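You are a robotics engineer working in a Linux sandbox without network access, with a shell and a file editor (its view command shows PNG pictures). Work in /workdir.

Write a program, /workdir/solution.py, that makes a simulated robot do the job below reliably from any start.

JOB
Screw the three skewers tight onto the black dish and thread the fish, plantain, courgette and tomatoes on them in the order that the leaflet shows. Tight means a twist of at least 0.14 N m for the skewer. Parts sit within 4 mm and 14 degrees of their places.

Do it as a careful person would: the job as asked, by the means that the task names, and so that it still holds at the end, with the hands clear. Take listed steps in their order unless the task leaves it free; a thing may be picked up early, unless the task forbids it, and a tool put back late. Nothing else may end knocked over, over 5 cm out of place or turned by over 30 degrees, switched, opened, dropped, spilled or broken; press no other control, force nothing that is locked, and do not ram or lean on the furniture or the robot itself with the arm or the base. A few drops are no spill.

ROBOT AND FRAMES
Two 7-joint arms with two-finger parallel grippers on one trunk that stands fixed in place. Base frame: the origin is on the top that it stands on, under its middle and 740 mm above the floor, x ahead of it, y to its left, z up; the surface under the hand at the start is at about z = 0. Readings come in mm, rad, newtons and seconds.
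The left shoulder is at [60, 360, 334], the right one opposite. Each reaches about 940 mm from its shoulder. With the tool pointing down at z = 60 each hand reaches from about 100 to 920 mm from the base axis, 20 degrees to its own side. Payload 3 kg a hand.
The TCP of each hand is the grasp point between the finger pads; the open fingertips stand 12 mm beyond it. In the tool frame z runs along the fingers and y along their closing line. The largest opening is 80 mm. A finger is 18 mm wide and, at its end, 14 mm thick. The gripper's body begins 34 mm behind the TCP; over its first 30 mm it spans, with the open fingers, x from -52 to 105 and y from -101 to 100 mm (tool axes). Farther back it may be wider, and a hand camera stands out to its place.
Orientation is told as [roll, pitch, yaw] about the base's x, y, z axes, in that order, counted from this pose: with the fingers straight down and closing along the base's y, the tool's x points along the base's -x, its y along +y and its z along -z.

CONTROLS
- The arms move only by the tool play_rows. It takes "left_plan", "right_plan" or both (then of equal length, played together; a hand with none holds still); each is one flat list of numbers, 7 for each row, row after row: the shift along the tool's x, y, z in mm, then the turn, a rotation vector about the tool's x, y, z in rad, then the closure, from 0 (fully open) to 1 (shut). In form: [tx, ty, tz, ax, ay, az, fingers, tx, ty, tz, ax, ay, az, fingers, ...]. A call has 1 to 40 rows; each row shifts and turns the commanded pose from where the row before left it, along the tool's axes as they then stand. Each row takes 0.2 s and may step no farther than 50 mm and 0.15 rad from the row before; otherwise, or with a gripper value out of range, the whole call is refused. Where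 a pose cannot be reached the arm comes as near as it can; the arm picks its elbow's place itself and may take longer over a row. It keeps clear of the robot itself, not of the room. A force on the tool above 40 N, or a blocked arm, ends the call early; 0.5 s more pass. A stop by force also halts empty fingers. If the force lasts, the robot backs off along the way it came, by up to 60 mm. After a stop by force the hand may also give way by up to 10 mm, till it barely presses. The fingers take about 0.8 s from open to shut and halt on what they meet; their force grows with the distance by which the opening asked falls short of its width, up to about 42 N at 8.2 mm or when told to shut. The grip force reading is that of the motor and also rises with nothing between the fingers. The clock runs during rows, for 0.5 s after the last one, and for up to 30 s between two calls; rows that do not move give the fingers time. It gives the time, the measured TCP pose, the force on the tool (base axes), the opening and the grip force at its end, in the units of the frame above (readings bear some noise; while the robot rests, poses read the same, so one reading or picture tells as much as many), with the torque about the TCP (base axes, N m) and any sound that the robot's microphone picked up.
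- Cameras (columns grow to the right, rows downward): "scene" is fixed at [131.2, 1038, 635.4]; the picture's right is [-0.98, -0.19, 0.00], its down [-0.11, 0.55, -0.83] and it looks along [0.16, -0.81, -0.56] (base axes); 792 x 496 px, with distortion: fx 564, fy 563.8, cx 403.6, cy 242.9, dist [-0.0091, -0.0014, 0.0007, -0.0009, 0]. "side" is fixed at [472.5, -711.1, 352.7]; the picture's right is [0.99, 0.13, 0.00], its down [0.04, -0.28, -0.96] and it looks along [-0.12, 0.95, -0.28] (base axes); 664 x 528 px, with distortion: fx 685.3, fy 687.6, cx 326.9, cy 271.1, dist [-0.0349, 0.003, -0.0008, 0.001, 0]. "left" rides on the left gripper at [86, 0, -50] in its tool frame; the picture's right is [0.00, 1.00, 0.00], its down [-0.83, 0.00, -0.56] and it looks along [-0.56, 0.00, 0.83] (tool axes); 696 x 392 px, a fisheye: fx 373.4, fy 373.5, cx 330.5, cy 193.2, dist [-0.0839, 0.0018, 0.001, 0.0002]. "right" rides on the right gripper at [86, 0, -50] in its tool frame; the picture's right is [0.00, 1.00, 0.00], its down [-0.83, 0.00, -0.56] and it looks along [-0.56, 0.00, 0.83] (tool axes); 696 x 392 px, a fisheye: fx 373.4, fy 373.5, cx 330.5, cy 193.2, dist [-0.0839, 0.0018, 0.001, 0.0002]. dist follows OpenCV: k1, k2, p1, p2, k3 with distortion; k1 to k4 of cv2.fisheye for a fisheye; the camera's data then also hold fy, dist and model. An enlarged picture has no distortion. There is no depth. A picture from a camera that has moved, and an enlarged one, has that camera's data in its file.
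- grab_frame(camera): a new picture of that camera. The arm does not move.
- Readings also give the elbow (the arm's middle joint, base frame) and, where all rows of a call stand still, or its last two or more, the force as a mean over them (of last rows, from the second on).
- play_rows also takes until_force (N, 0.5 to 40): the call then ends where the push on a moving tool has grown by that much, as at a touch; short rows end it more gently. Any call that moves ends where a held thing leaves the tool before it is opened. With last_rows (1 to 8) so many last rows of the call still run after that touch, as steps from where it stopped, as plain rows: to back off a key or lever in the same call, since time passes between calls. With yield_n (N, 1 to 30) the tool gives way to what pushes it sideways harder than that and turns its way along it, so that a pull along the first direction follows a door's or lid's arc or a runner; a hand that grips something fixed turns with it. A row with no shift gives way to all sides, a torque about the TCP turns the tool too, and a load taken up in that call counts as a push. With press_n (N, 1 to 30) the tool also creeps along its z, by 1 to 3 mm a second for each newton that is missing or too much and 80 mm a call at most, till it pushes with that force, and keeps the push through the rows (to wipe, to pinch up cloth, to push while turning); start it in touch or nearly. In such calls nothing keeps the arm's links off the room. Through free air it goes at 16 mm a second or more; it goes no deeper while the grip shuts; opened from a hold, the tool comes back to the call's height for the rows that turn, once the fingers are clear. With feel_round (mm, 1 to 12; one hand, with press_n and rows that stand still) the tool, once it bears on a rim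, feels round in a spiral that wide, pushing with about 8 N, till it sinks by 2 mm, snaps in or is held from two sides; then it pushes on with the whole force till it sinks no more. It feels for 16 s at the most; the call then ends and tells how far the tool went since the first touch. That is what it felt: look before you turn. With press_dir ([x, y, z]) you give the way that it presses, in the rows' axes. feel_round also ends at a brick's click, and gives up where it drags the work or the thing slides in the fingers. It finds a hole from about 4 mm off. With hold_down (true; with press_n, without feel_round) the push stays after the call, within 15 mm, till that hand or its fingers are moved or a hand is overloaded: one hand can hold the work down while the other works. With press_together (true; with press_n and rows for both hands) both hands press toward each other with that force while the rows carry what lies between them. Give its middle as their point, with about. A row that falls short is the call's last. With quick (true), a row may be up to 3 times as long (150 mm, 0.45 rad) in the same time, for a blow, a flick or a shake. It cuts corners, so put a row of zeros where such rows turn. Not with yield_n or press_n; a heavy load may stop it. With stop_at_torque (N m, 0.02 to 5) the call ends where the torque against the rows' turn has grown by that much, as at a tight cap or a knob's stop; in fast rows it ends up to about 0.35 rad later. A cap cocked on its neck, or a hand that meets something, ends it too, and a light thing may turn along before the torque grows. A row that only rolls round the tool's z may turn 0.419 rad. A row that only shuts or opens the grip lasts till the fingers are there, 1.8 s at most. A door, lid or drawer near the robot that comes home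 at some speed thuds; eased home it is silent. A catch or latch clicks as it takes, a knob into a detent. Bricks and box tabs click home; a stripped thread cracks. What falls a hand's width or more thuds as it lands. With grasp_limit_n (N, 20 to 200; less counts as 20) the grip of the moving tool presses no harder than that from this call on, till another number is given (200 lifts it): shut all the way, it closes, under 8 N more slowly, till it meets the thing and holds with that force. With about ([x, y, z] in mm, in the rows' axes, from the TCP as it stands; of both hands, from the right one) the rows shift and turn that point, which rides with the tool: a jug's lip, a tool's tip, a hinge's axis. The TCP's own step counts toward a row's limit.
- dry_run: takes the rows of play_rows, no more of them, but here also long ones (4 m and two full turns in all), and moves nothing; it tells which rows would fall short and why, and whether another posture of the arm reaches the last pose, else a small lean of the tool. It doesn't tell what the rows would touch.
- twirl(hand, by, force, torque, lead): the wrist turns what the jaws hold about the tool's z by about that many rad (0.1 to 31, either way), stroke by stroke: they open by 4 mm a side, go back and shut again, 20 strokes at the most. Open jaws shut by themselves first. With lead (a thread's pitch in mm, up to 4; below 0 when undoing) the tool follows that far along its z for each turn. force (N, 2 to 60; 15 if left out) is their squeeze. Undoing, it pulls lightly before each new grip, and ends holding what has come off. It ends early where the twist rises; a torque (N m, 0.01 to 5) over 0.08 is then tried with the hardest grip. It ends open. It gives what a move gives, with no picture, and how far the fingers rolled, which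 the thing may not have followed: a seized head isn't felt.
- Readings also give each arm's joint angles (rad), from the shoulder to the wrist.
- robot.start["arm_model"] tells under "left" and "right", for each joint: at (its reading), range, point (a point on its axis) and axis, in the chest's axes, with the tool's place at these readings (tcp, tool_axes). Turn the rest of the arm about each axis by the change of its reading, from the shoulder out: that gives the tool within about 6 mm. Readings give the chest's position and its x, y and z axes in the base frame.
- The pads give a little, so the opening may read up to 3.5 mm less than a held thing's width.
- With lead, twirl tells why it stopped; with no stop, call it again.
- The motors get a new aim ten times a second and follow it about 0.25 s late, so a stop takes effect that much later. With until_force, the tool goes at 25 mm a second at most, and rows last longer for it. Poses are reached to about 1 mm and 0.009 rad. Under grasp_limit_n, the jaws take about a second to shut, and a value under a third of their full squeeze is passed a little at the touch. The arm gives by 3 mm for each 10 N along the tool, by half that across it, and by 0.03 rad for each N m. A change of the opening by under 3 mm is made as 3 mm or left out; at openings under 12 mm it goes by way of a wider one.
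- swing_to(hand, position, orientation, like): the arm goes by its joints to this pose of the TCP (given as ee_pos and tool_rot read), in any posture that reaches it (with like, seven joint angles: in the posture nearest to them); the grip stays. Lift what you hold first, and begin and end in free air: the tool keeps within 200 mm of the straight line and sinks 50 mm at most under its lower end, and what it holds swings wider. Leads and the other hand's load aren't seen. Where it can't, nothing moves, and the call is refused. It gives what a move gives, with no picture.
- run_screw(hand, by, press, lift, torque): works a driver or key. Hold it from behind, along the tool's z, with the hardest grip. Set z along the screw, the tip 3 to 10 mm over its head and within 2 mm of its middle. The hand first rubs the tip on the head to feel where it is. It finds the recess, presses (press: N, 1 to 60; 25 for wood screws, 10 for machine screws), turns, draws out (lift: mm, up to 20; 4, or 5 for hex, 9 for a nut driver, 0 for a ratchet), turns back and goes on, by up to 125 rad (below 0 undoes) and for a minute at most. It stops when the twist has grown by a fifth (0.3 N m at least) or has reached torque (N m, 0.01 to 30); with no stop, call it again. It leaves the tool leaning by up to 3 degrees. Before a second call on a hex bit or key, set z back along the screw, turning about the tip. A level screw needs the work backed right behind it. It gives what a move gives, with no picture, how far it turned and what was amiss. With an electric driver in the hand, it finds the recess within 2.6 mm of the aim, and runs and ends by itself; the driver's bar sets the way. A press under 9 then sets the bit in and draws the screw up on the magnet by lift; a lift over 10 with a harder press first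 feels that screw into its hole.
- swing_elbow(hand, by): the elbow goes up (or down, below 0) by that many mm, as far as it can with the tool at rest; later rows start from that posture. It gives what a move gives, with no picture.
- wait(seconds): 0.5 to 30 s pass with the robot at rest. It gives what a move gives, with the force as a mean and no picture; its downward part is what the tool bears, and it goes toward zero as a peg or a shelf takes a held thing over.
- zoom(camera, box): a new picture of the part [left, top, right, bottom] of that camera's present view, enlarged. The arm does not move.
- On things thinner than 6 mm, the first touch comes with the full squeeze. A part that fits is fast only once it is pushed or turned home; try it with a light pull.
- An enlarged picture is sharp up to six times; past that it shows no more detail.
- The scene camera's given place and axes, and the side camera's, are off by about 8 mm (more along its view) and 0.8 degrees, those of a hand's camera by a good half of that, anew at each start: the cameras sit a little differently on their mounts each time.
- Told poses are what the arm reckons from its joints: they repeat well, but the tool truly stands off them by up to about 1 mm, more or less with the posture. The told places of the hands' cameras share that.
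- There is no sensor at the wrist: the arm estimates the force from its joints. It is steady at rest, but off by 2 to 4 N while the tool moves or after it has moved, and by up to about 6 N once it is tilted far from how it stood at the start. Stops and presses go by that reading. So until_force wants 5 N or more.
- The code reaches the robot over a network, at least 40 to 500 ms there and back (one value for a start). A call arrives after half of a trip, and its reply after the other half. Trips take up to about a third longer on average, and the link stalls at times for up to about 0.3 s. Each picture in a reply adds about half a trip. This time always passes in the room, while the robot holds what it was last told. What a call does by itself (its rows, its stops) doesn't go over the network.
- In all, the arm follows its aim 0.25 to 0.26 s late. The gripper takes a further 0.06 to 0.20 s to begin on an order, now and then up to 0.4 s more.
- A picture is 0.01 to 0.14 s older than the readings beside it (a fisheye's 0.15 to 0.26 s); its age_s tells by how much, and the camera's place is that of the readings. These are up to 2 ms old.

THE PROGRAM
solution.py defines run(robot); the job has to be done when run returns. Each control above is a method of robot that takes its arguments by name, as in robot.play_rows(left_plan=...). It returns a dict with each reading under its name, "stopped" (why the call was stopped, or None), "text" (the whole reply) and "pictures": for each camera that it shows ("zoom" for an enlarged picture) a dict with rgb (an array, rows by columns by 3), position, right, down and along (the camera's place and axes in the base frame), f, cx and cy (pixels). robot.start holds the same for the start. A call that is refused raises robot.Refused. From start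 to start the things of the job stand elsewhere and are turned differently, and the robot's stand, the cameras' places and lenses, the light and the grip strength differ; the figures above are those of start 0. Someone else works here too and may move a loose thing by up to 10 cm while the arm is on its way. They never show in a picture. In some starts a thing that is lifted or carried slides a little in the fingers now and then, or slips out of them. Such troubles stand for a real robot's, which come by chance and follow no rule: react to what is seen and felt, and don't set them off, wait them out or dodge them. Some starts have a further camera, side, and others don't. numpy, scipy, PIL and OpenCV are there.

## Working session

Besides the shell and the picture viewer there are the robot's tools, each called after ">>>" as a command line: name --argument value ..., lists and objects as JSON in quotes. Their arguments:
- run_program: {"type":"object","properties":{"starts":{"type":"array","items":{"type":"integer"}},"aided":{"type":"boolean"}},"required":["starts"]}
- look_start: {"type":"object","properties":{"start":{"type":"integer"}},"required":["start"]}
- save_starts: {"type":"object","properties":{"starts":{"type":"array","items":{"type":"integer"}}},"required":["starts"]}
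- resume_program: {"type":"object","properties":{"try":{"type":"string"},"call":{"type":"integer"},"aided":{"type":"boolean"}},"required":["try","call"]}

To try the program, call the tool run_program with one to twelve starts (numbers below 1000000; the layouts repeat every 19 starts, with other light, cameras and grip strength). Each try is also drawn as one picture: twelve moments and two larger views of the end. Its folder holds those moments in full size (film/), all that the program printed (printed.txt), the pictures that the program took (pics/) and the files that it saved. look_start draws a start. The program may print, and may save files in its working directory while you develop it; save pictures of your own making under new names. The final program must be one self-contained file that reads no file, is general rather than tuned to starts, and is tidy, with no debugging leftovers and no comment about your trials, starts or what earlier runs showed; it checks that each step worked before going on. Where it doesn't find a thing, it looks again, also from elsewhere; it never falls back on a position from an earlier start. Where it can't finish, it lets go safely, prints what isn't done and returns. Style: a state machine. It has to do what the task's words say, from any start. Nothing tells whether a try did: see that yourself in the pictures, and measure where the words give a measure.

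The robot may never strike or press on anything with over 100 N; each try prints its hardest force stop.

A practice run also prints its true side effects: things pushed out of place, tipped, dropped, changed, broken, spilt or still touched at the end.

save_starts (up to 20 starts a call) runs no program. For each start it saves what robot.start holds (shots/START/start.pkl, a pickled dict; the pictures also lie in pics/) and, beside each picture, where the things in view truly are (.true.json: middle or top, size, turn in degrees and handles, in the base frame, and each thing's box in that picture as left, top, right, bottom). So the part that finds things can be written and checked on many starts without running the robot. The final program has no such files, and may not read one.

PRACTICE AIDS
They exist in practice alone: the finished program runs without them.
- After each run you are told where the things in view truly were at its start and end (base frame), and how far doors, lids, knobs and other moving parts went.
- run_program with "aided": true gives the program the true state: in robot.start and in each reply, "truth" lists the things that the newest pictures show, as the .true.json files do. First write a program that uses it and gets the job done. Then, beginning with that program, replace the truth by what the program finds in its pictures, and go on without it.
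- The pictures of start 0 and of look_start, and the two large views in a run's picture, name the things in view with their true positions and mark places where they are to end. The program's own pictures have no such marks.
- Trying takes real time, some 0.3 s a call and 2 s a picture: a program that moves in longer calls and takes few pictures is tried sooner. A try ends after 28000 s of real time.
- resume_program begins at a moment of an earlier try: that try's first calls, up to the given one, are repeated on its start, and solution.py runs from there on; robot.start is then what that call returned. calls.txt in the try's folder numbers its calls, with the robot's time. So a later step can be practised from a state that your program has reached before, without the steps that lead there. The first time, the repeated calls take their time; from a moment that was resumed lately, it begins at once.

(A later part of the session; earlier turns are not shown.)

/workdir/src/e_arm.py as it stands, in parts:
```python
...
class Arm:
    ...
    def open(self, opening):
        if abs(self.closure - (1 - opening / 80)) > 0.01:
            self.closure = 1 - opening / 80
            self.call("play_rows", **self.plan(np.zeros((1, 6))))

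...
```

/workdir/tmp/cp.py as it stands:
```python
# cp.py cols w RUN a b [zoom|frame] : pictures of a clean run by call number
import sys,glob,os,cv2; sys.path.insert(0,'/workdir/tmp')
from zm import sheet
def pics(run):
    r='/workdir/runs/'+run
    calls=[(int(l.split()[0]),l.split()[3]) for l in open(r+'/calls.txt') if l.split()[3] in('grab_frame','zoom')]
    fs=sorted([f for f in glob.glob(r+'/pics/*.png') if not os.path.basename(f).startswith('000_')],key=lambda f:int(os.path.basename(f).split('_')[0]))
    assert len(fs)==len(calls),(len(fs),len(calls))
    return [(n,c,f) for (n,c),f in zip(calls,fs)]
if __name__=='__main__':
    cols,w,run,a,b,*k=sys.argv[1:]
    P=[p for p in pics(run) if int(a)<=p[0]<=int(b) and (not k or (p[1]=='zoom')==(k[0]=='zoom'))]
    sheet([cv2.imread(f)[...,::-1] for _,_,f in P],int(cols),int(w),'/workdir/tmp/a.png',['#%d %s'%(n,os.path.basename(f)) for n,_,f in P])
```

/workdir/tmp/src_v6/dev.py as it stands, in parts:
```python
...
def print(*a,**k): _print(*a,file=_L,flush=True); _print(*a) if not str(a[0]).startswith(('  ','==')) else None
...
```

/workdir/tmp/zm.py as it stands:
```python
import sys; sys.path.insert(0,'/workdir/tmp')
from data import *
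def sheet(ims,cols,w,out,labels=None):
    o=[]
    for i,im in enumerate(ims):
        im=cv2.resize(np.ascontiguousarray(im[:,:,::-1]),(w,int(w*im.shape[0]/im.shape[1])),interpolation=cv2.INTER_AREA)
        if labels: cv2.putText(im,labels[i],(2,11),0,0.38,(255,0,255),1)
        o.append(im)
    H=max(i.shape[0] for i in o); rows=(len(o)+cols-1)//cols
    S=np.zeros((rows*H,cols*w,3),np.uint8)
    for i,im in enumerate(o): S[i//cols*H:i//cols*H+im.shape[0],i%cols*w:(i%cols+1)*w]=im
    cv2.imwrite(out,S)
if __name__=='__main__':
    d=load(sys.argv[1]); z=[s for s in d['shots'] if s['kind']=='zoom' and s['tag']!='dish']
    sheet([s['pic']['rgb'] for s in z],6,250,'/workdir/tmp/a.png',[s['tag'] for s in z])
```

```bash
cd /workdir && sed -n 1,400p src/h_job.py
```

```text
from g_plan import *

# The leaflet's three skewers, from the one farthest from the dish's tab, each from the bottom up.
RECIPES = (
    (PLANTAIN, FISH, COURGETTE, TOMATO),
    (COURGETTE, TOMATO, PLANTAIN, FISH),
    (FISH, COURGETTE, TOMATO, PLANTAIN),
)
MOST_TROUBLES = 14
NUT_GRIP = 32  # N; from 12 N on, the fingers slip round the nut only at a twist above 0.14 N m
THREAD_ANGLE = 19.6  # a little more than the thread's three turns
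MOST_ASKEW = np.radians(9)
SURVEY_POSES = ((480, 403, 42), (480, 420, 12), (160, 420, 12), (160, 403, 42))  # y, x, lean
CALIBRATION_POSES = (  # yaw from the arm's own direction, lean, sideways shift
    (0, 34, 130),
    (0, 34, -130),
    (0, 5, 0),
    (90, 15, 0),
    (150, 5, 0),
    (-90, 15, 0),
    (-150, 5, 0),
    (60, 45, 0),
    (-60, 45, 0),
    (0, 55, 0),
    (0, 45, 70),
)


class Job:
    """The state machine. Each state does one step, checks it and gives the next state."""

    def __init__(self, robot):
        self.robot = robot
        self.arms = [Arm(robot, "left"), Arm(robot, "right")]
        for arm, other in (self.arms, self.arms[::-1]):
            arm.bounds = robot_bounds(other)
        self.scene = Scene(RECIPES)
        self.post = self.thing = self.held = self.grasp = self.descent = None
        self.goal, self.barred = np.zeros(3), []  # where the hand went last, and where it then struck something
        self.lifted = False
        self.surveys = self.troubles = self.misses = 0

    def run(self, state):
        while state:
            try:
                state = state()
            except (Trouble, self.robot.Refused, np.linalg.LinAlgError, cv2.error) as trouble:
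                print(f"{state.__name__}: {trouble}")
                self.troubles += 1
                if "passed its limit" in str(trouble):
                    self.barred.append(self.goal)
                    self.troubles += MOST_TROUBLES / 2
                state = self.recover if self.troubles < MOST_TROUBLES + 6 else self.report

    # Getting about

    def use(self, arm):
        """Makes this the working arm, with the other one out of its way."""
        for other in self.arms:
            if other is not arm:
                self.park(other)
        self.arm = arm

    def arm_near(self, point):
        return self.arms[int(point[1] < 0)]

    def park(self, arm):
        if not arm.parked:
            self.arm = arm
            if not any(self.go(*pose) for pose in arm.parking):
                raise Trouble(f"the {arm.side} arm has no way aside")
            arm.parked = True

    def go(self, p, R):
        """Brings the working hand to a pose in free air; False where there is no way."""
        arm, boxes = self.arm, hand_boxes(80)
        goal = arm.joints.posture(p, R)
        if goal is None or any(np.linalg.norm(p - place) < 80 for place in self.barred):
            return False
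        self.goal = p
        if self.held:
            load = self.held.balls()[:, :3]
            boxes = np.r_[boxes, [[load.min(axis=0) - 5, load.max(axis=0) + 5]]]
        arm.rise(cruise(self.held))
        for stops in routes(arm, self.scene.obstacles(self.held and self.thing), goal, boxes):
            if all(arm.swing(*arm.joints.forward(q)[:2], q) for q in stops[:-1]):
                return arm.swing(p, R, goal)
        return False

    def begin(self, descents):
        """Brings a hand to the top of the first of these descents that it can get to."""
        tried = []
        for descent in (descent for descent in descents if tried.count(descent.arm) < 8):
            arm = descent.arm
            self.use(arm)
            if not self.held:
                arm.open(descent.opening)
            if self.go(descent.top, descent.R) and arm.can_pass([descent.ready, descent.p]):
                self.descent = descent
                return True
            tried.append(arm)
        return False

    def with_either_arm(self, descents, without):
        """The usable descents of the working arm, and then those of the other."""
        for arm in sorted(self.arms, key=lambda arm: arm is not self.arm):
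            yield from usable(descents(arm), self.scene.obstacles(without))

    def lower(self, below=0.0, step=4, force=8):
        """Goes to the end of the descent, or so far below; gives by how much something stopped the hand."""
        descent = self.descent
        end = descent.p - below * UP
        stopped = self.arm.feel(end, descent.R, step, until_force=force)
        return np.linalg.norm(self.arm.pose()[0] - end) if stopped else 0.0

    def withdraw(self):
        """Goes back up the way that the hand came down."""
        arm, descent = self.arm, self.descent
        if descent and arm.aim[0][2] < descent.ready[2] - 2:
            way = unit(descent.ready - descent.p)
            arm.move(arm.aim[0] + way * (descent.ready[2] - arm.aim[0][2]) / way[2], arm.aim[1], 12)
        self.descent = None
        arm.rise(cruise(self.held))

    def release(self, opening):
        self.arm.open(opening)
        self.held = None
        self.withdraw()

    def holds(self, held):
        """Whether the fingers have such a thing; a soft one may lie between them with next to no force."""
        arm, breadth = self.arm, held.breadth()
        if held.kind in SOFT and arm.read("gripper_force") < 0.8 and arm.read("opening") < breadth + 4.5:
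            view, (p, R) = arm.picture(), arm.pose()
            return view.masks[held.kind.seed][view.circle(p + R @ held.centre, 17)].mean() > 0.08
        return arm.read("gripper_force") > 0.7 and 0.7 * breadth - 1 < arm.read("opening") < breadth + 7

    def held_pose(self):
        p, R = self.arm.pose()
        return p + R @ self.held.centre, R @ self.held.axes

    def look(self, target, earlier, wish=None):
        """A wide view of the target, along another sight than the earlier ones."""
        for p, R in look_poses(self.arm, around(self.scene.obstacles(), target, 250), target, earlier, wish):
            if self.go(p, R):
                earlier.append(R @ CAMERA_SIGHT)
                return self.arm.picture()
        raise Trouble("there is no place to look from")

    def check_dish(self, view):
        """Measures the dish anew; False where it is not as it was, and had to be looked for."""
        scene, swell = self.scene, self.arm.swell
        hiding = [post.balls(scene.dish) for post in scene.posts]
        if self.held:
            hiding.append(Thing(self.held.kind, *self.held_pose()).balls())
        dish, quality = scene.dish.refitted([view.without(hiding)], swell, 10)
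        if quality > 0.4 and dish.near(scene.dish):
            scene.dish = dish
            return True
        self.withdraw()
        self.troubles += 0.5
        sights, views = [], []
        for _ in range(4):
            views.append(self.look(dish.stud(1, 15), sights))
            dish, quality = (scene.find_dish(views, swell) or dish).refitted(views, swell, 10)
            if quality > 0.5 and len(views) > 1:
                scene.dish = dish
                return False
        raise Trouble("the dish is not to be seen")

    # States: getting to know the table

    def start(self):
        """Lifts the hands and draws them back from the wall."""
        for arm in self.arms:
            p, R = arm.aim
            arm.feel(np.array([min(p[0], 520), p[1], max(p[2], 400)]), R, 35)
        return self.survey

    def survey(self):
        """Maps the table and lists the things on it, from somewhere else each time."""
        if self.troubles >= MOST_TROUBLES:
            return self.finish
        scene, views = self.scene, {}
        aside = (0, 1, -1)[self.surveys % 3]
        self.surveys += 1
        self.thing = None
        for arm in sorted(self.arms, key=lambda arm: arm is not self.arm):
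            self.use(arm)
            arm.open(80)
            arm.table = arm.table if arm.mount.any() else None
            poses = [([x, arm.outward * y + 90 * aside, 430.0], np.radians(lean)) for y, x, lean in SURVEY_POSES]
            views[arm] = [arm.picture() for p, lean in poses if self.go(np.array(p), hand_axes(0.3 * aside, lean))]
        every = [view for some in views.values() for view in some]
        scene.map_table(every)
        dish = scene.find_dish(every)
        if dish is None:
            raise Trouble("the dish is not to be seen")
        if all(arm.mount.any() for arm in self.arms) and not dish.near(scene.dish):
            self.use(self.arm_near(dish.stud(1, 0)))
            self.check_dish(self.look(scene.dish.stud(1, 15), []))
        else:
            scene.dish = dish
        for arm in sorted(self.arms, key=lambda arm: arm is not self.arm):
            if not arm.mount.any():
                self.calibrate(arm, views[arm])
        scene.map_table(every)
        scene.find_things(every)
        return self.choose

    def calibrate(self, arm, surveyed):
        """Measures how a hand's camera sits on its mount, from the dish's outline in many views."""
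        self.use(arm)
        dish, views = self.scene.dish, []
        target = dish.stud(1, 15)
        ahead = np.arctan2(*(target - arm.joints.shoulder)[1::-1])
        for yaw, lean, shift in CALIBRATION_POSES:
            R = hand_axes(ahead + np.radians(yaw), np.radians(lean))
            if len(views) < 6 and self.go(viewpoint(target, R, shift), R):
                views.append(arm.picture())
        near = [view for view in surveyed if np.linalg.norm((view.eye - target)[:2]) < 330]
        outlines = dish.outlines(views + near, 28)

        def misfit(x):
            for outline in outlines:
                outline.view.place(x[3:9])
            return np.concatenate([Dish(*x[:3]).misfit(outline, x[9]) for outline in outlines])

        if len(outlines) < 4:
            raise Trouble("too few views show the dish")
        spread = [10, 10, 0.1, 3, 3, 3, 0.005, 0.005, 0.005, 0.3]
        either_way = [np.r_[dish.numbers + [0, 0, half_turn], np.zeros(6), -0.6] for half_turn in (0, np.pi)]
        x = max((fit(misfit, start, spread) for start in either_way), key=lambda x: agreement(misfit(x)))
        if agreement(misfit(x)) < 0.55:
            raise Trouble("the views of the dish do not agree")
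        self.scene.dish, arm.mount, arm.swell = Dish(*x[:3]), x[3:9], x[9]
        for view in surveyed:
            view.place(arm.mount)

    def choose(self):
        """Picks the next step: first the skewers, then the food layer by layer."""
        posts = self.scene.posts
        layer = min(post.threaded for post in posts)
        self.thing, self.lifted, self.misses = None, False, 0
        self.post = self.next_post()
        if layer == len(RECIPES[0]) or self.troubles >= MOST_TROUBLES:
            return self.finish
        if not any(post.has_skewer for post in posts):
            for thing in filter(self.cornered, self.scene.loose):
                self.use(self.arm_near(thing.centre))
                return self.move_aside(thing)
        if self.post is None:
            wanted = [(post, post.recipe[layer]) for post in posts if post.threaded == layer]
        elif self.post.has_skewer:
            return self.tighten if self.post.screwed else self.screw
        else:
            wanted = [(self.post, SKEWER)]
        things = [(post, thing) for post, kind in wanted for thing in self.scene.loose if thing.kind is kind]
        if not things:
            print(f"choose: no loose {wanted[0][1].name} is to be seen")
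            self.troubles += 1
            return self.doubt(*wanted[0])
        arm, self.post, self.thing = min(((arm, *pair) for arm in self.arms for pair in things), key=self.effort)
        self.use(arm)
        return self.locate

    def cornered(self, thing):
        """Whether the finished skewers would bar the way to a piece that has not been tried yet."""
        scene = self.scene
        studs = [scene.dish.stud(post.index, 0) for post in scene.posts]
        if thing.kind is SKEWER or thing.failures or distance.cdist(studs, [thing.centre]).min() > 230:
            return False
        obstacles = np.vstack([scene.furniture, scene.dish.balls(), *(column(*stud[:2], 145, 21) for stud in studs)])
        piece = Thing(thing.kind, [*thing.centre[:2], scene.ground(thing.centre) + thing.kind.height / 2], np.eye(3))
        return not any(any(usable(grasps(arm, piece), obstacles)) for arm in self.arms)

    def move_aside(self, thing):
        self.post, self.thing = None, thing
        thing.failures += 0.5
        return self.locate

    def doubt(self, post, kind):
        """Has a post inspected for a thing that may or may not be on it."""
        self.post, self.thing = post, Thing(kind, self.scene.dish.stud(post.index, NUT_TOP))
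        self.scene.loose.append(self.thing)
        self.use(self.arm_near(self.thing.centre))
        return self.inspect

    def next_post(self):
        """The post to work on, in an order that leaves a way to every nut; if it can be, the middle one first."""
        posts = [post for post in self.scene.posts if not post.tight]
        posts.sort(key=lambda post: (not post.has_skewer, post.index != 1))
        if len(posts) > 1 and not posts[0].has_skewer:
            for order in itertools.permutations(posts):
                if all(self.nut_in_reach(post, order[:i]) for i, post in enumerate(order)):
                    return order[0]
        return posts[0] if posts else None

    def nut_in_reach(self, post, standing):
        dish = self.scene.dish
        skewers = [Thing(SKEWER, dish.stud(other.index, NUT_TOP)).balls() for other in standing]
        obstacles = np.vstack([self.scene.obstacles(post), *skewers])
        return any(any(usable(nut_grasps(arm, dish, post), obstacles)) for arm in self.arms)

    def effort(self, option):
        arm, post, thing = option
        places = np.array([thing.centre, self.scene.dish.stud(post.index, 0)])
        reach = np.linalg.norm((places - arm.joints.shoulder)[:, :2], axis=1)
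        strain = np.maximum(350 - reach, 0) / 150 + np.maximum(reach - 620, 0) / 60
        in_the_way = np.linalg.norm(thing.centre - self.scene.dish.stud(1, 0)) < 140
        return strain.sum() + 0.5 * (arm is not self.arm) + thing.failures - 2 * in_the_way

    # States: fetching a thing

    def locate(self):
        if self.troubles >= MOST_TROUBLES:
            return self.finish
        self.measure(self.thing)
        return self.pick

    def measure(self, thing):
        """Finds a loose thing's pose by looking at it from two or more sides."""
        glimpses, sights, wish = [], [], None
        self.arm.open(80)
        for _ in range(6):
            wide, before = self.look(thing.centre, sights, wish), thing.centre
            place = self.scene.follow(wide).get(thing, thing.centre)
            if thing.centre is not before:
                glimpses = []
            glimpse = self.scene.glimpse(self.arm.enlarged(wide, place, 45), thing, place, 12)
            glimpses += [glimpse] * int(glimpse.found)
            if len(sights) > len(glimpses) + 2:
                break
            if len(glimpses) < 2:
                continue
            centre, axes, quality = self.scene.resting_pose(glimpses)
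            if quality < 0.55:
                glimpses = glimpses[-1:]
                continue
            turned = skin_sides([g.view for g in glimpses], centre, axes) if thing.kind is FISH else [axes]
            thing.centre, thing.axes = centre, turned[0]
            if len(turned) == 1 or len(glimpses) > 3:
                return
            wish = unit(sum(-axes[:, 1] * [1, 1, 0] for axes in turned[:2]) + 0.01 * turned[0][:, 1] * [-1, -1, 0])
        self.scene.unconfirmed.append(thing)
        raise Trouble(f"the {thing.kind.name} is not where it was")

    def to_post(self, arm, held):
        """The usable descents that bring a held thing onto its post; one that is only moved aside has no post."""
        descents = deliveries(arm, held, self.scene.dish, self.post) if self.post else []
        return usable(descents, self.scene.obstacles(self.post, self.thing))

    def to_table(self, arm, held, poses):
        """Those that put it on the bare table in one of these poses."""
        obstacles = self.scene.obstacles(self.thing)
        for spot in free_spots(self.scene, obstacles):
            yield from usable(set_downs(arm, held, spot, poses), obstacles)

    def to_stand(self, arm, held):
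        """Those that stand it upright, so that it can be taken anew."""
        return self.to_table(arm, held, upright(held))

    def to_room(self, arm, held):
        """Those that put it down as it lay, but with room for a hand that leans enough to stand it up."""
        obstacles = self.scene.obstacles(self.thing)
        for descent in self.to_table(arm, held, [(self.thing.axes, 0)]):
            laid = Thing(held.kind, descent.p + descent.R @ held.centre, descent.R @ held.axes)
            if any(usable((grasp for grasp in grasps(arm, laid) if grasp.held.axes[2, 2] < -0.68), obstacles)):
                yield descent

    def good_grasps(self):
        """The usable grasps from which the thing can be brought to its post, then those that lead to a new grip."""
        obstacles, verdicts = self.scene.obstacles(self.thing), {}
        arms = sorted(self.arms, key=lambda arm: arm is not self.arm)
        onward = (self.to_post, self.to_stand, self.to_room)
        for manner, goals in ((grasps, onward), (fingertip_grasps, onward[1:])):
            passes = {arm: list(itertools.tee(usable(manner(arm, self.thing), obstacles), 3)) for arm in arms}
            for ways, arm in itertools.product(goals, arms):
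                for grasp in passes[arm].pop():
                    held = grasp.held
                    shape = held.axes if held.kind is FISH else held.axes[:, 2]
                    key = ways, arm, tuple(shape.round(1).ravel()), held.centre.round(-1).sum()
                    if key not in verdicts:
                        verdicts[key] = any(ways(arm, held))
                    if verdicts[key]:
                        yield grasp

    def pick(self):
        """Takes the thing, after a last look from close by."""
        thing = self.thing
        if not self.begin(self.good_grasps()):
            return self.make_room
        arm, grasp = self.arm, self.descent
        arm.move(grasp.ready, grasp.R)
        centre, quality = thing.centre, 1.0
        if thing.kind is not SKEWER or thing.axes[2, 2] > 0.999:
            glimpse = self.scene.glimpse(arm.picture(), thing, thing.centre, 9)
            centre, _, quality = adjusted([glimpse], thing.centre, thing.axes, 3 * np.eye(3)[:2])
        if quality < 0.4 or np.linalg.norm(centre - thing.centre) > 4:
```

```bash
cd /workdir && sed -n 400,720p src/h_job.py
```

```text
        if quality < 0.4 or np.linalg.norm(centre - thing.centre) > 4:
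            self.withdraw()
            thing.failures += 0.5
            self.troubles += 0.25
            return self.locate
        shift = (centre - thing.centre) / 2
        thing.centre, grasp.p = thing.centre + shift, grasp.p + shift
        if self.lower(step=5) > 3:
            return self.miss
        arm.grip(grasp.held)
        if not self.holds(grasp.held):
            return self.miss
        if thing.kind is SKEWER and not thing.lies() and self.scene.boards[0].covers(thing.centre):
            self.scene.pegs.append(balls([*thing.centre[:2], PEG_TOP - 4], 4))
        self.grasp, self.held, self.lifted = grasp, grasp.held, True
        self.held.centre += (grasp.p - arm.pose()[0]) @ grasp.R * [1, 0, 1]
        if self.scene.dish.covers(thing.centre) and thing.kind is not SKEWER:
            for share in (1 / 8, 1):  # steeply at first, so as not to drag the dish by its rim
                arm.move(grasp.p + share * (grasp.ready - grasp.p) + 10 * UP, grasp.R, 6)
        self.withdraw()
        return self.carry

    def miss(self):
        """Backs off from a grasp that failed, so as to try another."""
        print(f"pick: the fingers did not get the {self.thing.kind.name}")
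        self.thing.missed.append(self.descent.R[:, 1])
        self.thing.failures += 0.5
        self.troubles += 0.5
        self.release(self.descent.opening)
        return self.locate

    def make_room(self):
        """Where the hand has no way to a thing or a post: measures the things round it, then moves one aside."""
        goal = self.thing or self.post
        near = self.scene.neighbours(goal.balls() if self.thing else goal.balls(self.scene.dish))
        unmeasured = [thing for thing in near if thing.axes is None]
        for thing in unmeasured:
            self.measure(thing)
        if unmeasured:
            return self.pick if self.thing else self.choose
        print(f"make_room: there is no way to the {self.thing.kind.name if self.thing else 'skewer'}")
        goal.failures += 3
        self.troubles += 0.5
        if not near or goal.failures < 6:
            return self.choose
        return self.move_aside(min(near, key=lambda thing: thing.failures))

    def carry(self):
        """Brings the held thing over its post, or sets it down where this grip will not do."""
        self.check_hold()
        return self.align if self.begin(self.to_post(self.arm, self.held)) else self.set_down

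    def check_hold(self):
        if not self.holds(self.held):
            raise Trouble(f"the {self.held.kind.name} has slipped out of the fingers")

    def slide(self):
        """How far the held piece shows to have slid in the fingers, across the camera's sight."""
        wide, (centre, axes), R = self.arm.picture(), self.held_pose(), self.arm.pose()[1]
        across = unit(np.cross(centre - wide.eye, R[:, 1]))
        found = adjusted([Glimpse(wide, self.held.kind, centre, 14)], centre, axes, [4 * across, R[:, 1]])[0]
        return (found - centre) @ across

    def find_nut(self, wide):
        """Measures where the held skewer's nut hangs; its rod may have slid down or turned in the fingers."""
        (centre, axes), (p, R), held = self.held_pose(), self.arm.pose(), self.held
        glimpse = Glimpse(self.arm.enlarged(wide, centre, 45), SKEWER, centre, 18)
        aside = [4 * np.cross(R[:, 1], axes[:, 2]), R[:, 1]]
        found, _, quality = adjusted([glimpse], centre, axes, [*aside, 4 * axes[:, 2]])
        if (centre - found) @ axes[:, 2] < 3:
            found, _, quality = adjusted([glimpse], centre, axes, aside)
        if quality > 0.6:
            found = (found - p) @ R
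            angle = np.arctan2(*found[::2]) - np.arctan2(*held.centre[::2])
            held.centre, held.axes = found, turn("y", angle * (abs(angle) > 0.045)) @ held.axes

    def align(self):
        """Measures the dish and the held thing, and brings the two into line."""
        arm = self.arm
        for _ in range(4):
            wide = arm.picture()
            self.check_hold()
            if not self.check_dish(wide):
                return self.carry
            self.scene.follow(wide, self.thing)
            if self.held.kind is SKEWER:
                self.find_nut(wide)
            p, R = arm.aim
            options = deliveries(arm, self.held, self.scene.dish, self.post)
            descent = max(options, key=lambda option: np.trace(option.R @ R.T), default=None)
            if descent is None or not descent.possible(self.scene.obstacles(self.post, self.thing)):
                self.withdraw()
                self.troubles += 0.5
                return self.carry
            self.descent = descent
            if np.linalg.norm((descent.ready - p)[:2]) > 15:
                arm.rise(descent.top[2])
                arm.move(descent.top, descent.R)
            arm.move(descent.ready, descent.R, 25)
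            if np.linalg.norm(descent.ready - p) < 5:
                return self.seat if self.held.kind is SKEWER else self.thread
        raise Trouble(f"the {self.held.kind.name} does not come into line")

    def set_down(self):
        """Puts the held thing on the table or, failing that, back where it was taken."""
        self.withdraw()
        self.check_hold()
        if not any(self.begin(ways(self.arm, self.held)) for ways in (self.to_stand, self.to_room)):
            self.thing.missed.append(self.grasp.R[:, 1])
            self.thing.failures += 1
            if not self.begin([self.grasp]):
                raise Trouble(f"there is no room for the {self.held.kind.name}")
        descent = self.descent
        self.arm.move(descent.ready, descent.R)
        headroom = lowest(descent.p, descent.R, hand_boxes(descent.opening)) - 1.5
        self.lower(below=min(headroom, 8 if self.held.kind is SKEWER else 2), step=2, force=6)
        if "blocked" in (self.arm.reading["stopped"] or ""):
            self.scene.bare &= np.linalg.norm(FLOOR - descent.p[:2], axis=2) > 60
            raise Trouble("the arm is blocked short of the table")
        self.thing.centre, self.thing.axes = self.held_pose()[0], None
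        self.troubles += 0.25
        self.release(descent.opening + 10)
        return self.choose

    # States: fitting a thing

    def seat(self):
        """Sets the skewer's nut over the stud."""
        arm, highest = self.arm, NUT_TOP + 8
        self.lower(below=1, step=2, force=6)
        if self.held_pose()[0][2] > highest:
            felt = arm.feel(*arm.aim, press_n=6, feel_round=4, press_dir=(-UP @ arm.aim[1]).tolist())
            highest += 6 * ("held from two sides" in (felt or ""))
        self.check_hold()
        if self.held_pose()[0][2] > highest:
            raise Trouble("the nut does not go over the stud")
        self.scene.put_on(self.post, self.thing)
        self.held = self.thing = None
        if arm.aim[1][2, 2] > -0.998:
            self.release(40)
        return self.screw

    def screw(self):
        """Spins the skewer down its thread till it stops."""
        if not self.descent:
            if not self.reach_post(rod_grasps):
                return self.make_room
            if not 2.5 < self.arm.shut(200) < 12:
                raise Trouble("the fingers did not get the skewer")
        left, stopped = THREAD_ANGLE, None
        while left > 1 and not stopped:
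            rolled, stopped = self.arm.twirl(left)
            left -= max(rolled, 3)
        if stopped and not ("too hard" in stopped or "twist" in stopped):
            raise Trouble(stopped)
        self.post.screwed = True
        self.release(26)
        return self.tighten

    def reach_post(self, ways):
        """Brings open fingers round the post's skewer or its top piece; False where there is no way."""
        scene, post = self.scene, self.post
        if not self.begin(self.with_either_arm(lambda arm: ways(arm, scene.dish, post), self.thing or post)):
            return False
        arm, descent, before = self.arm, self.descent, scene.dish.stud(post.index, 0)
        if not self.check_dish(arm.picture()):
            return self.reach_post(ways)
        shift = scene.dish.stud(post.index, 0) - before
        descent.p = descent.p + shift
        arm.move(descent.top + shift, descent.R)
        if self.lower(step=6) > 3:
            raise Trouble("something stopped the hand short of the skewer")
        return True

    def tighten(self):
        """Turns the nut, stroke by stroke, till its teeth show that it stands while the firm grip slips round it."""
        if not self.reach_post(nut_grasps):
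            return self.make_room
        arm, post, teeth = self.arm, self.post, []
        (p, R), nut = arm.aim, self.scene.dish.stud(post.index, NUT_TOP)
        for stroke in range(7):
            if not 18 < arm.shut(NUT_GRIP) < 31 or arm.read("gripper_force") < 12:
                raise Trouble("the fingers did not get the nut")
            arm.move(p, self.descent.turned, 20)
            arm.open(34)
            arm.move(p, R)
            if stroke:
                teeth.append(knurl(arm.enlarged(arm.picture(), nut, 22), nut))
            post.tight = len(teeth) > 1 and np.cos(teeth[-1] - teeth[-2]).mean() > 0.4
            if post.tight:
                break
        self.withdraw()
        post.screwed = post.tight
        self.troubles += 2 * (not post.tight)
        return self.choose

    def mouth(self):
        """The place of the lower end of the held piece's hole."""
        centre, axes = self.held_pose()
        return centre - self.held.kind.height / 2 * axes[:, 2]

    def thread(self):
        """Lowers the piece over the skewer's tip, feeling round for its hole if need be, and lets it slide down."""
        arm, kind, R = self.arm, self.held.kind, self.descent.R
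        above = self.scene.dish.stud(self.post.index, TIP + 8)
        aside = [3.5 * turn("z", np.radians(way)) @ np.cross(UP, R[:, 1]) for way in (0, 180, 60, 240, 120, 300)]
        before = self.slide() if kind is TOMATO else 0.0
        for offset in [0 * UP, *aside]:
            for _ in range(3):
                shift = above + offset - self.mouth()
                if np.linalg.norm(shift) > 0.7:
                    arm.nudge(shift)
            start = arm.aim[0]
            stopped = arm.feel(start - 19 * UP, R, 1.2, until_force=6)
            if self.mouth()[2] < TIP - 4:
                break
            arm.rise(start[2])
        else:
            print(f"thread: the {kind.name} does not go over the tip")
            return self.set_down
        self.check_hold()
        if kind is TOMATO and abs(self.slide() - before) > 2.5:
            print("thread: the tip has pushed the tomato aside")
            return self.set_down
        if not stopped:
            arm.feel(np.r_[start[:2], self.descent.p[2]], R, 3, until_force=6)
        self.release(self.descent.opening)
        return self.inspect

    def inspect(self):
        """Looks whether the thing has come to rest where it belongs; one that was lost on the way must show well."""
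        post, kind, dish = self.post, self.thing.kind, self.scene.dish
        height = NUT_TOP + 3 if kind is SKEWER else post.level(post.threaded) + kind.height / 2
        place, sights = dish.stud(post.index, height), []
        wide = self.arm.picture()
        for looks in range(3):
            if looks or not wide.sample(wide.open, place + ring(16, 0)).all():
                wide = self.look(place, sights)
            close = self.arm.enlarged(wide, place, 45)
            post.askew = askew(close, kind, place, dish.axes) if kind.corners else 0.0
            glimpse = self.scene.glimpse(close, self.thing, place, 14)
            centre, _, quality = adjusted([glimpse], place, turn("z", post.askew) @ dish.axes, np.diag([1, 1, 8]))
            if quality > (0.3 if self.lifted else 0.45) and np.linalg.norm(centre - place) < 8:
                if kind is FISH:
                    post.askew += self.find_skin(close, np.r_[centre[:2], height])
                if abs(post.askew) > MOST_ASKEW and self.misses < 6:
                    return self.straighten
                post.crooked += [kind.name] * int(abs(post.askew) > np.radians(14))
                self.scene.put_on(post, self.thing)
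                return self.choose
        print(f"inspect: the {kind.name} is not on its post")
        self.troubles += 0.25
        return self.survey

    def find_skin(self, view, centre):
        """The angle from the side on which the threaded fish should have its skin to the side that has it."""
        views, sights = [view], [unit(centre - view.eye)]
        for angle in np.radians([0, 90, -90, 180]):
            axes = turn("z", self.post.askew + angle) @ self.scene.dish.axes
            showing = sum(skin_showing(view, centre, axes) for view in views)
            for _ in range(2):
                if -0.1 < showing < 0.03:
                    views.append(self.arm.enlarged(self.look(centre, sights, -axes[:, 1]), centre, 45))
                    showing += skin_showing(views[-1], centre, axes)
            if showing > -0.05:
                return angle
        return 0.0

    def straighten(self):
        """Turns a piece on its skewer till it faces as the leaflet shows."""
        self.misses += 1
        if self.reach_post(top_piece_grasps):
            arm, (p, R), axis = self.arm, self.arm.aim, self.scene.dish.stud(self.post.index, 0)
            arm.grip(self.descent.held)
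            arm.move(axis + self.descent.turned @ R.T @ (p - axis), self.descent.turned, 12)
            arm.open(self.descent.opening)
            arm.move(p, R)
            self.withdraw()
        return self.inspect

    # States: mishaps and the end

    def recover(self):
        """Backs off, and goes on with what the hand still holds or else takes stock."""
        arm = self.arm
        arm.call("wait", seconds=0.5)
        if self.thing:
            self.thing.failures += 1
        if self.held and self.holds(self.held):
            self.withdraw()
            self.misses += 1
            return self.carry if self.misses % 3 and self.troubles < MOST_TROUBLES else self.set_down
        self.release(max(arm.read("opening") + 8 * (self.held is not None or arm.read("gripper_force") > 1), 30))
        post, lifted, self.lifted = self.post, self.lifted, False
        if post and post.has_skewer and not post.tight:
            post.has_skewer = post.screwed = False
            return self.doubt(post, SKEWER)
        return self.inspect if lifted and self.thing and post else self.survey

    def finish(self):
        for arm in sorted(self.arms, key=lambda arm: arm is not self.arm):
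            self.park(arm)
        return self.report

    def report(self):
        for post in self.scene.posts:
            missing = [kind.name for kind in post.recipe[post.threaded :]]
            if not post.tight:
                print(f"Not done: skewer {post.index + 1} is not screwed tight.")
            if missing:
                print(f"Not done: skewer {post.index + 1} lacks {', '.join(missing)}.")
            for name in post.crooked:
                print(f"Not done: the {name} on skewer {post.index + 1} is not turned as the leaflet shows.")


def run(robot):
    job = Job(robot)
    job.run(job.start)
```

```bash
cd /workdir && cat src/g_plan.py
```

```text
from f_scene import *

CRUISE = 235.0
CRUISE_GAP = 15.0
STROKE = 3 * np.pi / TEETH  # a tooth and a half: a nut that follows the fingers looks most unlike before
LEANS = np.radians([0, 15, 30, 45, 55, -15, -30, -45, -60, -75, 65, 75, 87])
LYING_LEANS = np.radians([45, 60, 75, 87, 110, 130, -50, -70, -87, -110, -130])
FINGERTIP_LEANS = np.radians([0, 20, 40, 45, 48, 51, 55, 59, 63, 66])
YAWS = np.arange(24) * np.pi / 12
SWING_GAP = 20.0
HAND_BALLS = np.r_[
    balls([(0, y, 4) for y in (-40, 40)], 16),
    balls([(0, y, -43) for y in (-9, 9)], 41),
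    balls([(0, y, -57) for y in np.linspace(-75, 75, 5)], 26),
    balls((68, 0, -71), 27),
    balls([(0, 0, z) for z in np.linspace(-130, -210, 4)], 44),
]


def robot_bounds(parked):
    """The room round the trunk and a parked arm that the robot keeps the other arm out of, as balls."""
    _, _, points, axes = parked.joints.forward(parked.joints.posture(*parked.parking[0]))
    shoulder = points[0]
    return np.r_[
        balls([(60, side * 360, 101) for side in (1, -1)], 114),
        column(-28, 0, 150, 52),
        balls([(-25, 0, z) for z in range(180, 800, 30)], 18),
        balls(np.linspace(shoulder - 154 * UP, shoulder, 5), 68),
        balls(np.linspace(shoulder, points[2], 10), 80),
        balls(np.linspace(shoulder - 79 * axes[1], shoulder + 79 * axes[1], 5), 80),
    ]


def apart(some, others):
    """The least distance between two sets of balls."""
    return (distance.cdist(some[:, :3], others[:, :3]) - some[:, 3:] - others[:, 3]).min()


def hand_balls(p, R):
    return np.c_[HAND_BALLS[:, :3] @ R.T + p, HAND_BALLS[:, 3]]


def body_gap(arm, posture):
    """How far the hand, the wrist and the forearm keep from those bounds, and the hand from its own shoulder."""
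    p, R, points, _ = arm.joints.forward(posture)
    hand = hand_balls(p, R)
    links = np.r_[balls(np.linspace(points[6], points[5], 3), 45), balls(np.linspace(points[5], points[3], 8), 76)]
    shoulder = balls(np.linspace(points[0] - 154 * UP, points[0] - 14 * UP, 5), 83)
    return min(apart(np.r_[hand, links], arm.bounds), apart(hand, shoulder))


def clearance(obstacles, p, R, boxes):
    """How far the boxes of a hand at this pose keep from the obstacles, up to 25 mm."""
    local = (obstacles[:, :3] - p) @ R
    slack = obstacles[:, 3:] + 25
    near = ((local > boxes[:, 0].min(axis=0) - slack) & (local < boxes[:, 1].max(axis=0) + slack)).all(axis=1)
    outside = np.maximum(np.maximum(boxes[:, 0] - local[near, None], local[near, None] - boxes[:, 1]), 0)
    return (np.linalg.norm(outside, axis=2) - obstacles[near, 3:]).min(initial=25)


def lowest(p, R, boxes):
    return (corners(boxes) @ R[2]).min() + p[2]


def gap(obstacles, p, R, boxes):
    """The clearance with the table counted in, whose height is known best."""
    return min(clearance(obstacles, p, R, boxes), 2 * lowest(p, R, boxes))


def arm_gap(arm, obstacles, posture):
    """How far the forearm and the wrist keep from the obstacles."""
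    _, _, points, axes = arm.joints.forward(posture)
    elbow, wrist = points[3], points[5]
    housing = wrist - 78 * arm.outward * axes[5]  # the forearm holds the wrist from one side
    links = np.r_[balls(np.linspace(elbow, wrist, 4)[1:], 75), balls(np.linspace(elbow, housing, 6)[2:], 62)]
    others = obstacles[len(ROBOT_COLUMNS) :]
    return apart(links, others) if len(others) else np.inf


def around(obstacles, point, radius):
    """The robot's columns and the other obstacles near a point of the table."""
    near = np.linalg.norm(obstacles[:, :2] - point[:2], axis=1) - obstacles[:, 3] < radius
    near[: len(ROBOT_COLUMNS)] = True
    return obstacles[near]


def cruise(held):
    """The height at which a hand, with what it holds, passes over the skewers."""
    return CRUISE + 95 * (held is not None and held.kind is SKEWER)


class Descent:
    """A hand's way down: from the top straight down to where it is ready, and on to its end."""

    def __init__(self, arm, p, R, opening, back=45 * UP, held=None, drawback=0.0, stroke=0.0, margin=2.5):
        self.arm, self.p, self.R, self.opening = arm, p, R, opening
        self.held, self.drawback, self.margin = held, drawback, margin
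        self.turned = turn("z", -stroke) @ R
        self.ready = p + back
        self.top = np.r_[self.ready[:2], cruise(held)]

    def possible(self, obstacles):
        """Whether the whole way is within reach and free."""
        joints, boxes = self.arm.joints, hand_boxes(self.opening)
        posture = joints.posture(self.top, self.R)
        if posture is None or body_gap(self.arm, posture) < SWING_GAP + 3:
            return False
        for p, R in [(p, self.R) for p in (*np.linspace(self.top, self.ready, 3), self.p)] + [(self.p, self.turned)]:
            posture = joints.solve(p, R, posture)
            if posture is None or arm_gap(self.arm, obstacles, posture) < 5 or body_gap(self.arm, posture) < -6:
                return False
        way = np.r_[np.linspace(self.p, self.ready, 6), np.linspace(self.ready, self.top, 12)[1:]]
        gaps = [gap(obstacles, p, self.R, boxes) for p in way]
        return min(*gaps, gap(obstacles, self.p, self.turned, boxes)) >= self.margin and gaps[-1] > CRUISE_GAP

    def cost(self, obstacles):
        """Low for an upright hand with room round it, a relaxed wrist and a middling reach."""
        boxes = hand_boxes(self.opening)
        from_robot = apart(hand_balls(self.p, self.R), self.arm.bounds)
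        room = gap(obstacles, self.p, self.R, boxes) if from_robot > -6 else 0
        if room < self.margin:
            return np.inf
        high = obstacles[:, 2] + obstacles[:, 3] > lowest(self.p, self.R, boxes)
        beside = clearance(obstacles[high], self.p, self.R, boxes)
        out = self.p - 210 * self.R[:, 2] - self.arm.joints.shoulder
        twist = np.arccos(np.clip(-unit(out[:2]) @ unit(self.R[:2, 0] + 1e-6), -1, 1))
        lean = np.arccos(np.clip(-self.R[2, 2], -1, 1))
        cramped = 0.2 * max(0, 12 - beside) + 0.1 * max(0, 5 - room, 15 - from_robot) + max(0, 1 - from_robot)
        return cramped + 1.5 * lean + 0.1 * twist + abs(np.linalg.norm(out) - 450) / 400 + self.drawback


def usable(descents, obstacles):
    """Those of the descents that are possible, the best first."""
    descents = list(descents)
    if descents:
        obstacles = around(obstacles, descents[0].p, 400)
        nearby = around(obstacles, descents[0].p, 230)
        costs = [descent.cost(nearby) for descent in descents]
        yield from (descents[i] for i in np.argsort(costs) if costs[i] < np.inf and descents[i].possible(obstacles))


def free(arm, obstacles, posture, boxes):
    p, R = arm.joints.forward(posture)[:2]
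    clear_of_robot = body_gap(arm, posture) >= min(SWING_GAP, body_gap(arm, arm.read("joint angles")) - 1)
    return clear_of_robot and gap(obstacles, p, R, boxes) > CRUISE_GAP - 3 and arm_gap(arm, obstacles, posture) > 0


def routes(arm, obstacles, goal, boxes):
    """The postures on each free way to the goal: straight there, or drawn in so as not to sweep wide."""
    start = arm.read("joint angles")
    drawn_in = [np.r_[a, DRAWN_IN, b] for a, b in np.linspace(start, goal, 3)[:, [0, 6]]]
    for stops in ([goal], [drawn_in[1], goal], [drawn_in[0], goal], [drawn_in[2], goal], [*drawn_in[::2], goal]):
        way = np.vstack([np.linspace(a, b, 9)[1:] for a, b in zip([start, *stops], stops)])[::-1]
        if all(free(arm, obstacles, q, boxes) for q in way):
            yield stops


def viewpoint(target, R, shift=0.0):
    """The TCP's place from which the camera looks at the target, or by the shift beside it."""
    sight = R @ CAMERA_SIGHT
    p = target - R @ CAMERA + shift * R[:, 1]
    return p + sight * (CRUISE - p[2]) / sight[2]


def look_poses(arm, obstacles, target, earlier, wish=None):
    """Poses for a look at the target, from the best down; each differs from the earlier sights."""
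    here, options = arm.aim, []
    for yaw, lean in itertools.product(YAWS[::2], np.radians([34, 17, 0, 50, 62])):
        R = hand_axes(yaw, lean)
        p, sight = viewpoint(target, R), R @ CAMERA_SIGHT
        novelty = min([np.arccos(min(1, sight @ other)) for other in earlier], default=1)
        offsets = obstacles[:, :3] - target
        in_line = (offsets @ -sight > 40) & (np.linalg.norm(np.cross(offsets, sight), axis=1) < obstacles[:, 3] + 22)
        cost = np.linalg.norm(p - here[0]) / 400 + np.linalg.norm(rotvec(here[1].T @ R)) / 3
        cost += 2 * in_line.any() + 5 * max(0, 0.55 - novelty) + (0 if earlier else 8 * (1 + sight[2]))
        cost += 0 if wish is None else 4 * (sight @ wish)
        options += [(cost, p, R)] * int(novelty > 0.2)
    for _, p, R in sorted(options, key=lambda option: option[0]):
        yield p, R


def taking(arm, thing, axes, p, R, narrower=0, **options):
    """The descent that takes a thing, and the thing as the tool's frame will have it."""
    held = Thing(thing.kind, (thing.centre - p) @ R, R.T @ axes)
    descent = Descent(arm, p, R, held.opening() - narrower, held=held, **options)
    descent.drawback += 2 * sum(abs(line @ R[:, 1]) > 0.98 for line in thing.missed)
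    return descent


def grasps(arm, thing):
    """Ways to take a skewer by its rod, or a piece of food across its hole or else by its ends."""
    kind = thing.kind
    if kind is SKEWER and thing.lies():
        for spin, lean in itertools.product(YAWS, LYING_LEANS):
            R = thing.axes @ hand_axes(spin, lean)
            for far, lift in itertools.product((16, 26, 36, 48, 60, 80), (3, 5.5, 8)) if R[2, 2] < -0.6 else []:
                p = thing.centre + far * thing.axes[:, 2] - lift * R[:, 2]
                yield taking(arm, thing, thing.axes, p, R, back=-45 * R[:, 2], drawback=lift / 5 + abs(far - 36) / 60)
        return
    if kind is SKEWER:
        p = thing.centre + GRIP_HEIGHT * thing.axes[:, 2]
        for spin, lean in itertools.product(YAWS, LEANS[:5]):
            yield taking(arm, thing, thing.axes, p, thing.axes @ hand_axes(spin, lean), back=45 * thing.axes[:, 2])
        return
    hands = [(hand_axes(spin, lean), kind is FISH and i % 6 > 0) for i, spin in enumerate(YAWS) for lean in LEANS]
    hands += [(turn("x", np.pi / 2) @ hand_axes(0, lean), True) for lean in YAWS]
    for axes, (hand, awkward) in itertools.product((thing.axes, thing.axes @ turn("y", np.pi)), hands):
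        R = axes @ hand
        if axes[2, 2] > -0.5 and R[2, 2] < -0.55 and R[2, 0] > -0.3 and abs(R[2, 1]) < 0.62:
            up = unit(UP - R[2, 1] * R[:, 1])
            best, highest = (0, 8) if kind is TOMATO else (6, (kind.body @ axes.T @ up).max() + 3)
            for lift in np.arange(best / 2, highest, 2 if kind is TOMATO else 3):
                drawback = lift / 30 + max(0, lift - best - 3) / 4 + awkward
                yield taking(arm, thing, axes, thing.centre + lift * up, R, back=-45 * R[:, 2], drawback=drawback)


def fingertip_grasps(arm, thing):
    """Ways to take a piece of food with the fingers' very ends, where there is no room for more."""
    kind = thing.kind
    axes = thing.axes if thing.axes[2, 2] > -0.5 else thing.axes @ turn("y", np.pi)
    level = axes if axes[2, 2] > 0.9 else turn("z", np.arctan2(*axes[1::-1, 2]))
    places = [(0, 0, 6), (-5, 0, 6), (-7, 0, 8), (0, 0, 9.5), (-5, 0, 9.5), (-9, 0, 9.5)]
    for spin, lean, roll in itertools.product(YAWS, FINGERTIP_LEANS, np.radians([0, 10, -10])):
        R = level @ hand_axes(spin, lean, roll)
        for place in places[: {SKEWER: 0, TOMATO: 5}.get(kind)]:
            drawback = np.linalg.norm(place) / 10 + 4 * abs(roll) + 2 * (kind is FISH) * abs(np.sin(2 * spin))
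            p = thing.centre - R @ place
            yield taking(arm, thing, axes, p, R, narrower=6, back=-45 * R[:, 2], drawback=drawback, margin=1)


def carrying(arm, held, centre, axes, **options):
    """The descent that brings what the hand holds to this pose."""
    R = axes @ held.axes.T
    return Descent(arm, centre - R @ held.centre, R, held.opening(), held=held, **options)


def deliveries(arm, held, dish, post):
    """The descents that bring what the hand holds onto a stud or a skewer, turned as the leaflet shows."""
    kind = held.kind
    square = abs(held.axes[1, 2]) < 0.1 and (kind is not FISH or abs(held.axes[1]).max() > 0.99)
    secure = kind is not TOMATO or held.centre[2] < 7
    if not (square and secure and -0.3 < np.arctan2(held.axes[0, 2], -held.axes[2, 2]) < 1.05):
        return []
    spins = {FISH: [0], PLANTAIN: np.arange(5) * 0.4 * np.pi}.get(kind, YAWS)
    poses = [dish.axes @ turn("z", spin) for spin in spins]
    if kind is SKEWER:
        return [carrying(arm, held, dish.stud(post.index, NUT_TOP), axes, back=22 * UP) for axes in poses]
    depth = 29 - held.centre @ held.axes[:, 2]
    back = (depth + kind.height / 2 + 12) * UP
    return [carrying(arm, held, dish.stud(post.index, TIP - depth), axes, back=back) for axes in poses]


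def free_spots(scene, obstacles):
    """Places on the bare table with room for a hand, the roomiest and most central first, off hemmed-in things."""
    taken = ~scene.bare
    for i, j in np.round((obstacles[:, :2] - FLOOR[0, 0]) / CELL).astype(int):
        if 0 <= i < taken.shape[0] and 0 <= j < taken.shape[1]:
            taken[i, j] = True
    room = ndimage.distance_transform_edt(~taken) * CELL
    worth = np.minimum(room, 70) - np.linalg.norm((FLOOR - [380, 0]) * [1.5, 1], axis=2) / 12
    worth[room < 36] = -np.inf
    hemmed_in = [thing.centre for thing in scene.loose if thing.failures >= 3]
    for point in hemmed_in + [scene.dish.stud(post.index, 0) for post in scene.posts]:
        worth -= 50 * (np.linalg.norm(FLOOR - point[:2], axis=2) < 150)
    spots = []
    while len(spots) < 8 and np.isfinite(worth.max()):
        spots.append(FLOOR[np.unravel_index(worth.argmax(), worth.shape)])
        worth[np.linalg.norm(FLOOR - spots[-1], axis=2) < 90] = -np.inf
    return spots


def upright(held):
    """The poses in which a held thing stands, or will fall upright, each with its drawback."""
    tilts = {SKEWER: [0], TOMATO: [0, 0.2, -0.2, 0.4, -0.4]}.get(held.kind, [0, 0.25, -0.25, 0.5, -0.5])
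    return [(held.axes.T @ turn("y", t) @ held.axes, 3 * abs(t)) for t in tilts if abs(held.axes[1, 2]) < 0.2]


def set_downs(arm, held, spot, poses):
    """The descents that put the held thing on a spot, in one of these poses but turned any way round."""
    for yaw, (pose, drawback), spare in itertools.product(YAWS[::2], poses, (0.5, 3.5)):
        axes = turn("z", yaw) @ pose
        centre = np.r_[spot, Thing(held.kind, 0 * UP, axes).depth() + spare]
        yield carrying(arm, held, centre, axes, drawback=drawback + spare)


def rod_grasps(arm, dish, post):
    """Ways to take a skewer on its stud with the hand upright, so that the wrist can spin it."""
    return [Descent(arm, dish.stud(post.index, NUT_TOP + GRIP_HEIGHT + 3), hand_axes(yaw), 40) for yaw in YAWS]


def nut_grasps(arm, dish, post):
    """Ways to grip a nut and turn it, with the hand leaning so that the rod passes beside the camera."""
    for yaw, roll in itertools.product(dish.numbers[2] + YAWS, np.radians([7, -7])):
        R = hand_axes(yaw, np.radians(40), roll)
        yield Descent(arm, dish.stud(post.index, NUT_TOP + 0.5), R, 40, 25 * UP, stroke=STROKE)


def top_piece_grasps(arm, dish, post):
    """Ways to grip the piece that was threaded last and turn it straight, at once or a part of the way."""
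    kind, centre = post.recipe[post.threaded], dish.stud(post.index, post.level(post.threaded + 1) - 6)
    hands = np.radians([(40, 8), (40, -8), (50, 0), (60, 0), (75, 0)])
    strokes = {np.clip(post.askew, -most, most) for most in (0.8, 0.25)}
    for spin, (lean, roll), stroke, short in itertools.product(np.arange(48) * np.pi / 24, hands, strokes, (0, 7)):
        R = hand_axes(dish.numbers[2] + spin, lean, roll)
        held = Thing(kind, short * UP, R.T @ turn("z", post.askew) @ dish.axes)
        on_corners = (kind is FISH) * abs(np.sin(2 * (spin - post.askew)))
        drawback = 3 * abs(post.askew - stroke) + 3 * abs(roll) + 2 * on_corners + short / 10
        back = 25 * UP if roll else -45 * R[:, 2]
        yield Descent(arm, centre - short * R[:, 2], R, held.breadth() + 9, back, held, drawback, stroke, margin=1)
```

```bash
cd /workdir && python - <<'EOF'
import itertools
for r in ('097_start202','097_start207'):
    L=[l.split() for l in open('runs/%s/calls.txt'%r)]
    print(r)
    for k,g in itertools.groupby(L,key=lambda l:l[3]):
        g=list(g)
        if k=='play_rows' and len(g)>7: print('  ',g[0][0],g[-1][0],len(g),g[0][1])
EOF
```

```text
097_start202
   107 116 10 223.3
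   179 188 10 402.7
   251 260 10 581.1
   299 306 8 642.0
   365 382 18 724.5
   419 429 11 790.2
   474 491 18 853.0
   564 580 17 958.5
   729 736 8 1154.5
   755 781 27 1186.0
   844 862 19 1294.1
   927 944 18 1389.7
097_start207
   81 90 10 138.6
   138 147 10 312.8
   210 219 10 503.5
   285 294 10 700.2
   333 341 9 773.6
   428 442 15 913.7
   529 546 18 1068.9
   583 598 16 1151.3
   628 651 24 1219.9
   674 681 8 1292.0
   827 837 11 1514.8
   885 892 8 1600.6
   911 924 14 1643.8
```

```bash
cd /workdir && sed -n 352,420p runs/097_start202/calls.txt | awk '{printf "%s:%s ",$1,$4}'; python tmp/cp.py 4 400 097_start202 345 420
```

```text
352:wait 353:grab_frame 354:zoom 355:swing_to 356:wait 357:grab_frame 358:zoom 359:play_rows 360:swing_to 361:dry_run 362:play_rows 363:wait 364:grab_frame 365:play_rows 366:play_rows 367:play_rows 368:play_rows 369:play_rows 370:play_rows 371:play_rows 372:play_rows 373:play_rows 374:play_rows 375:play_rows 376:play_rows 377:play_rows 378:play_rows 379:play_rows 380:play_rows 381:play_rows 382:play_rows 383:swing_to 384:dry_run 385:wait 386:grab_frame 387:play_rows 388:wait 389:grab_frame 390:play_rows 391:play_rows 392:play_rows 393:play_rows 394:play_rows 395:play_rows 396:play_rows 397:wait 398:grab_frame 399:zoom 400:swing_to 401:wait 402:grab_frame 403:zoom 404:play_rows 405:swing_to 406:wait 407:grab_frame 408:zoom 409:swing_to 410:wait 411:grab_frame 412:zoom 413:play_rows 414:swing_to 415:dry_run 416:play_rows 417:wait 418:grab_frame 419:play_rows 420:play_rows 
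```

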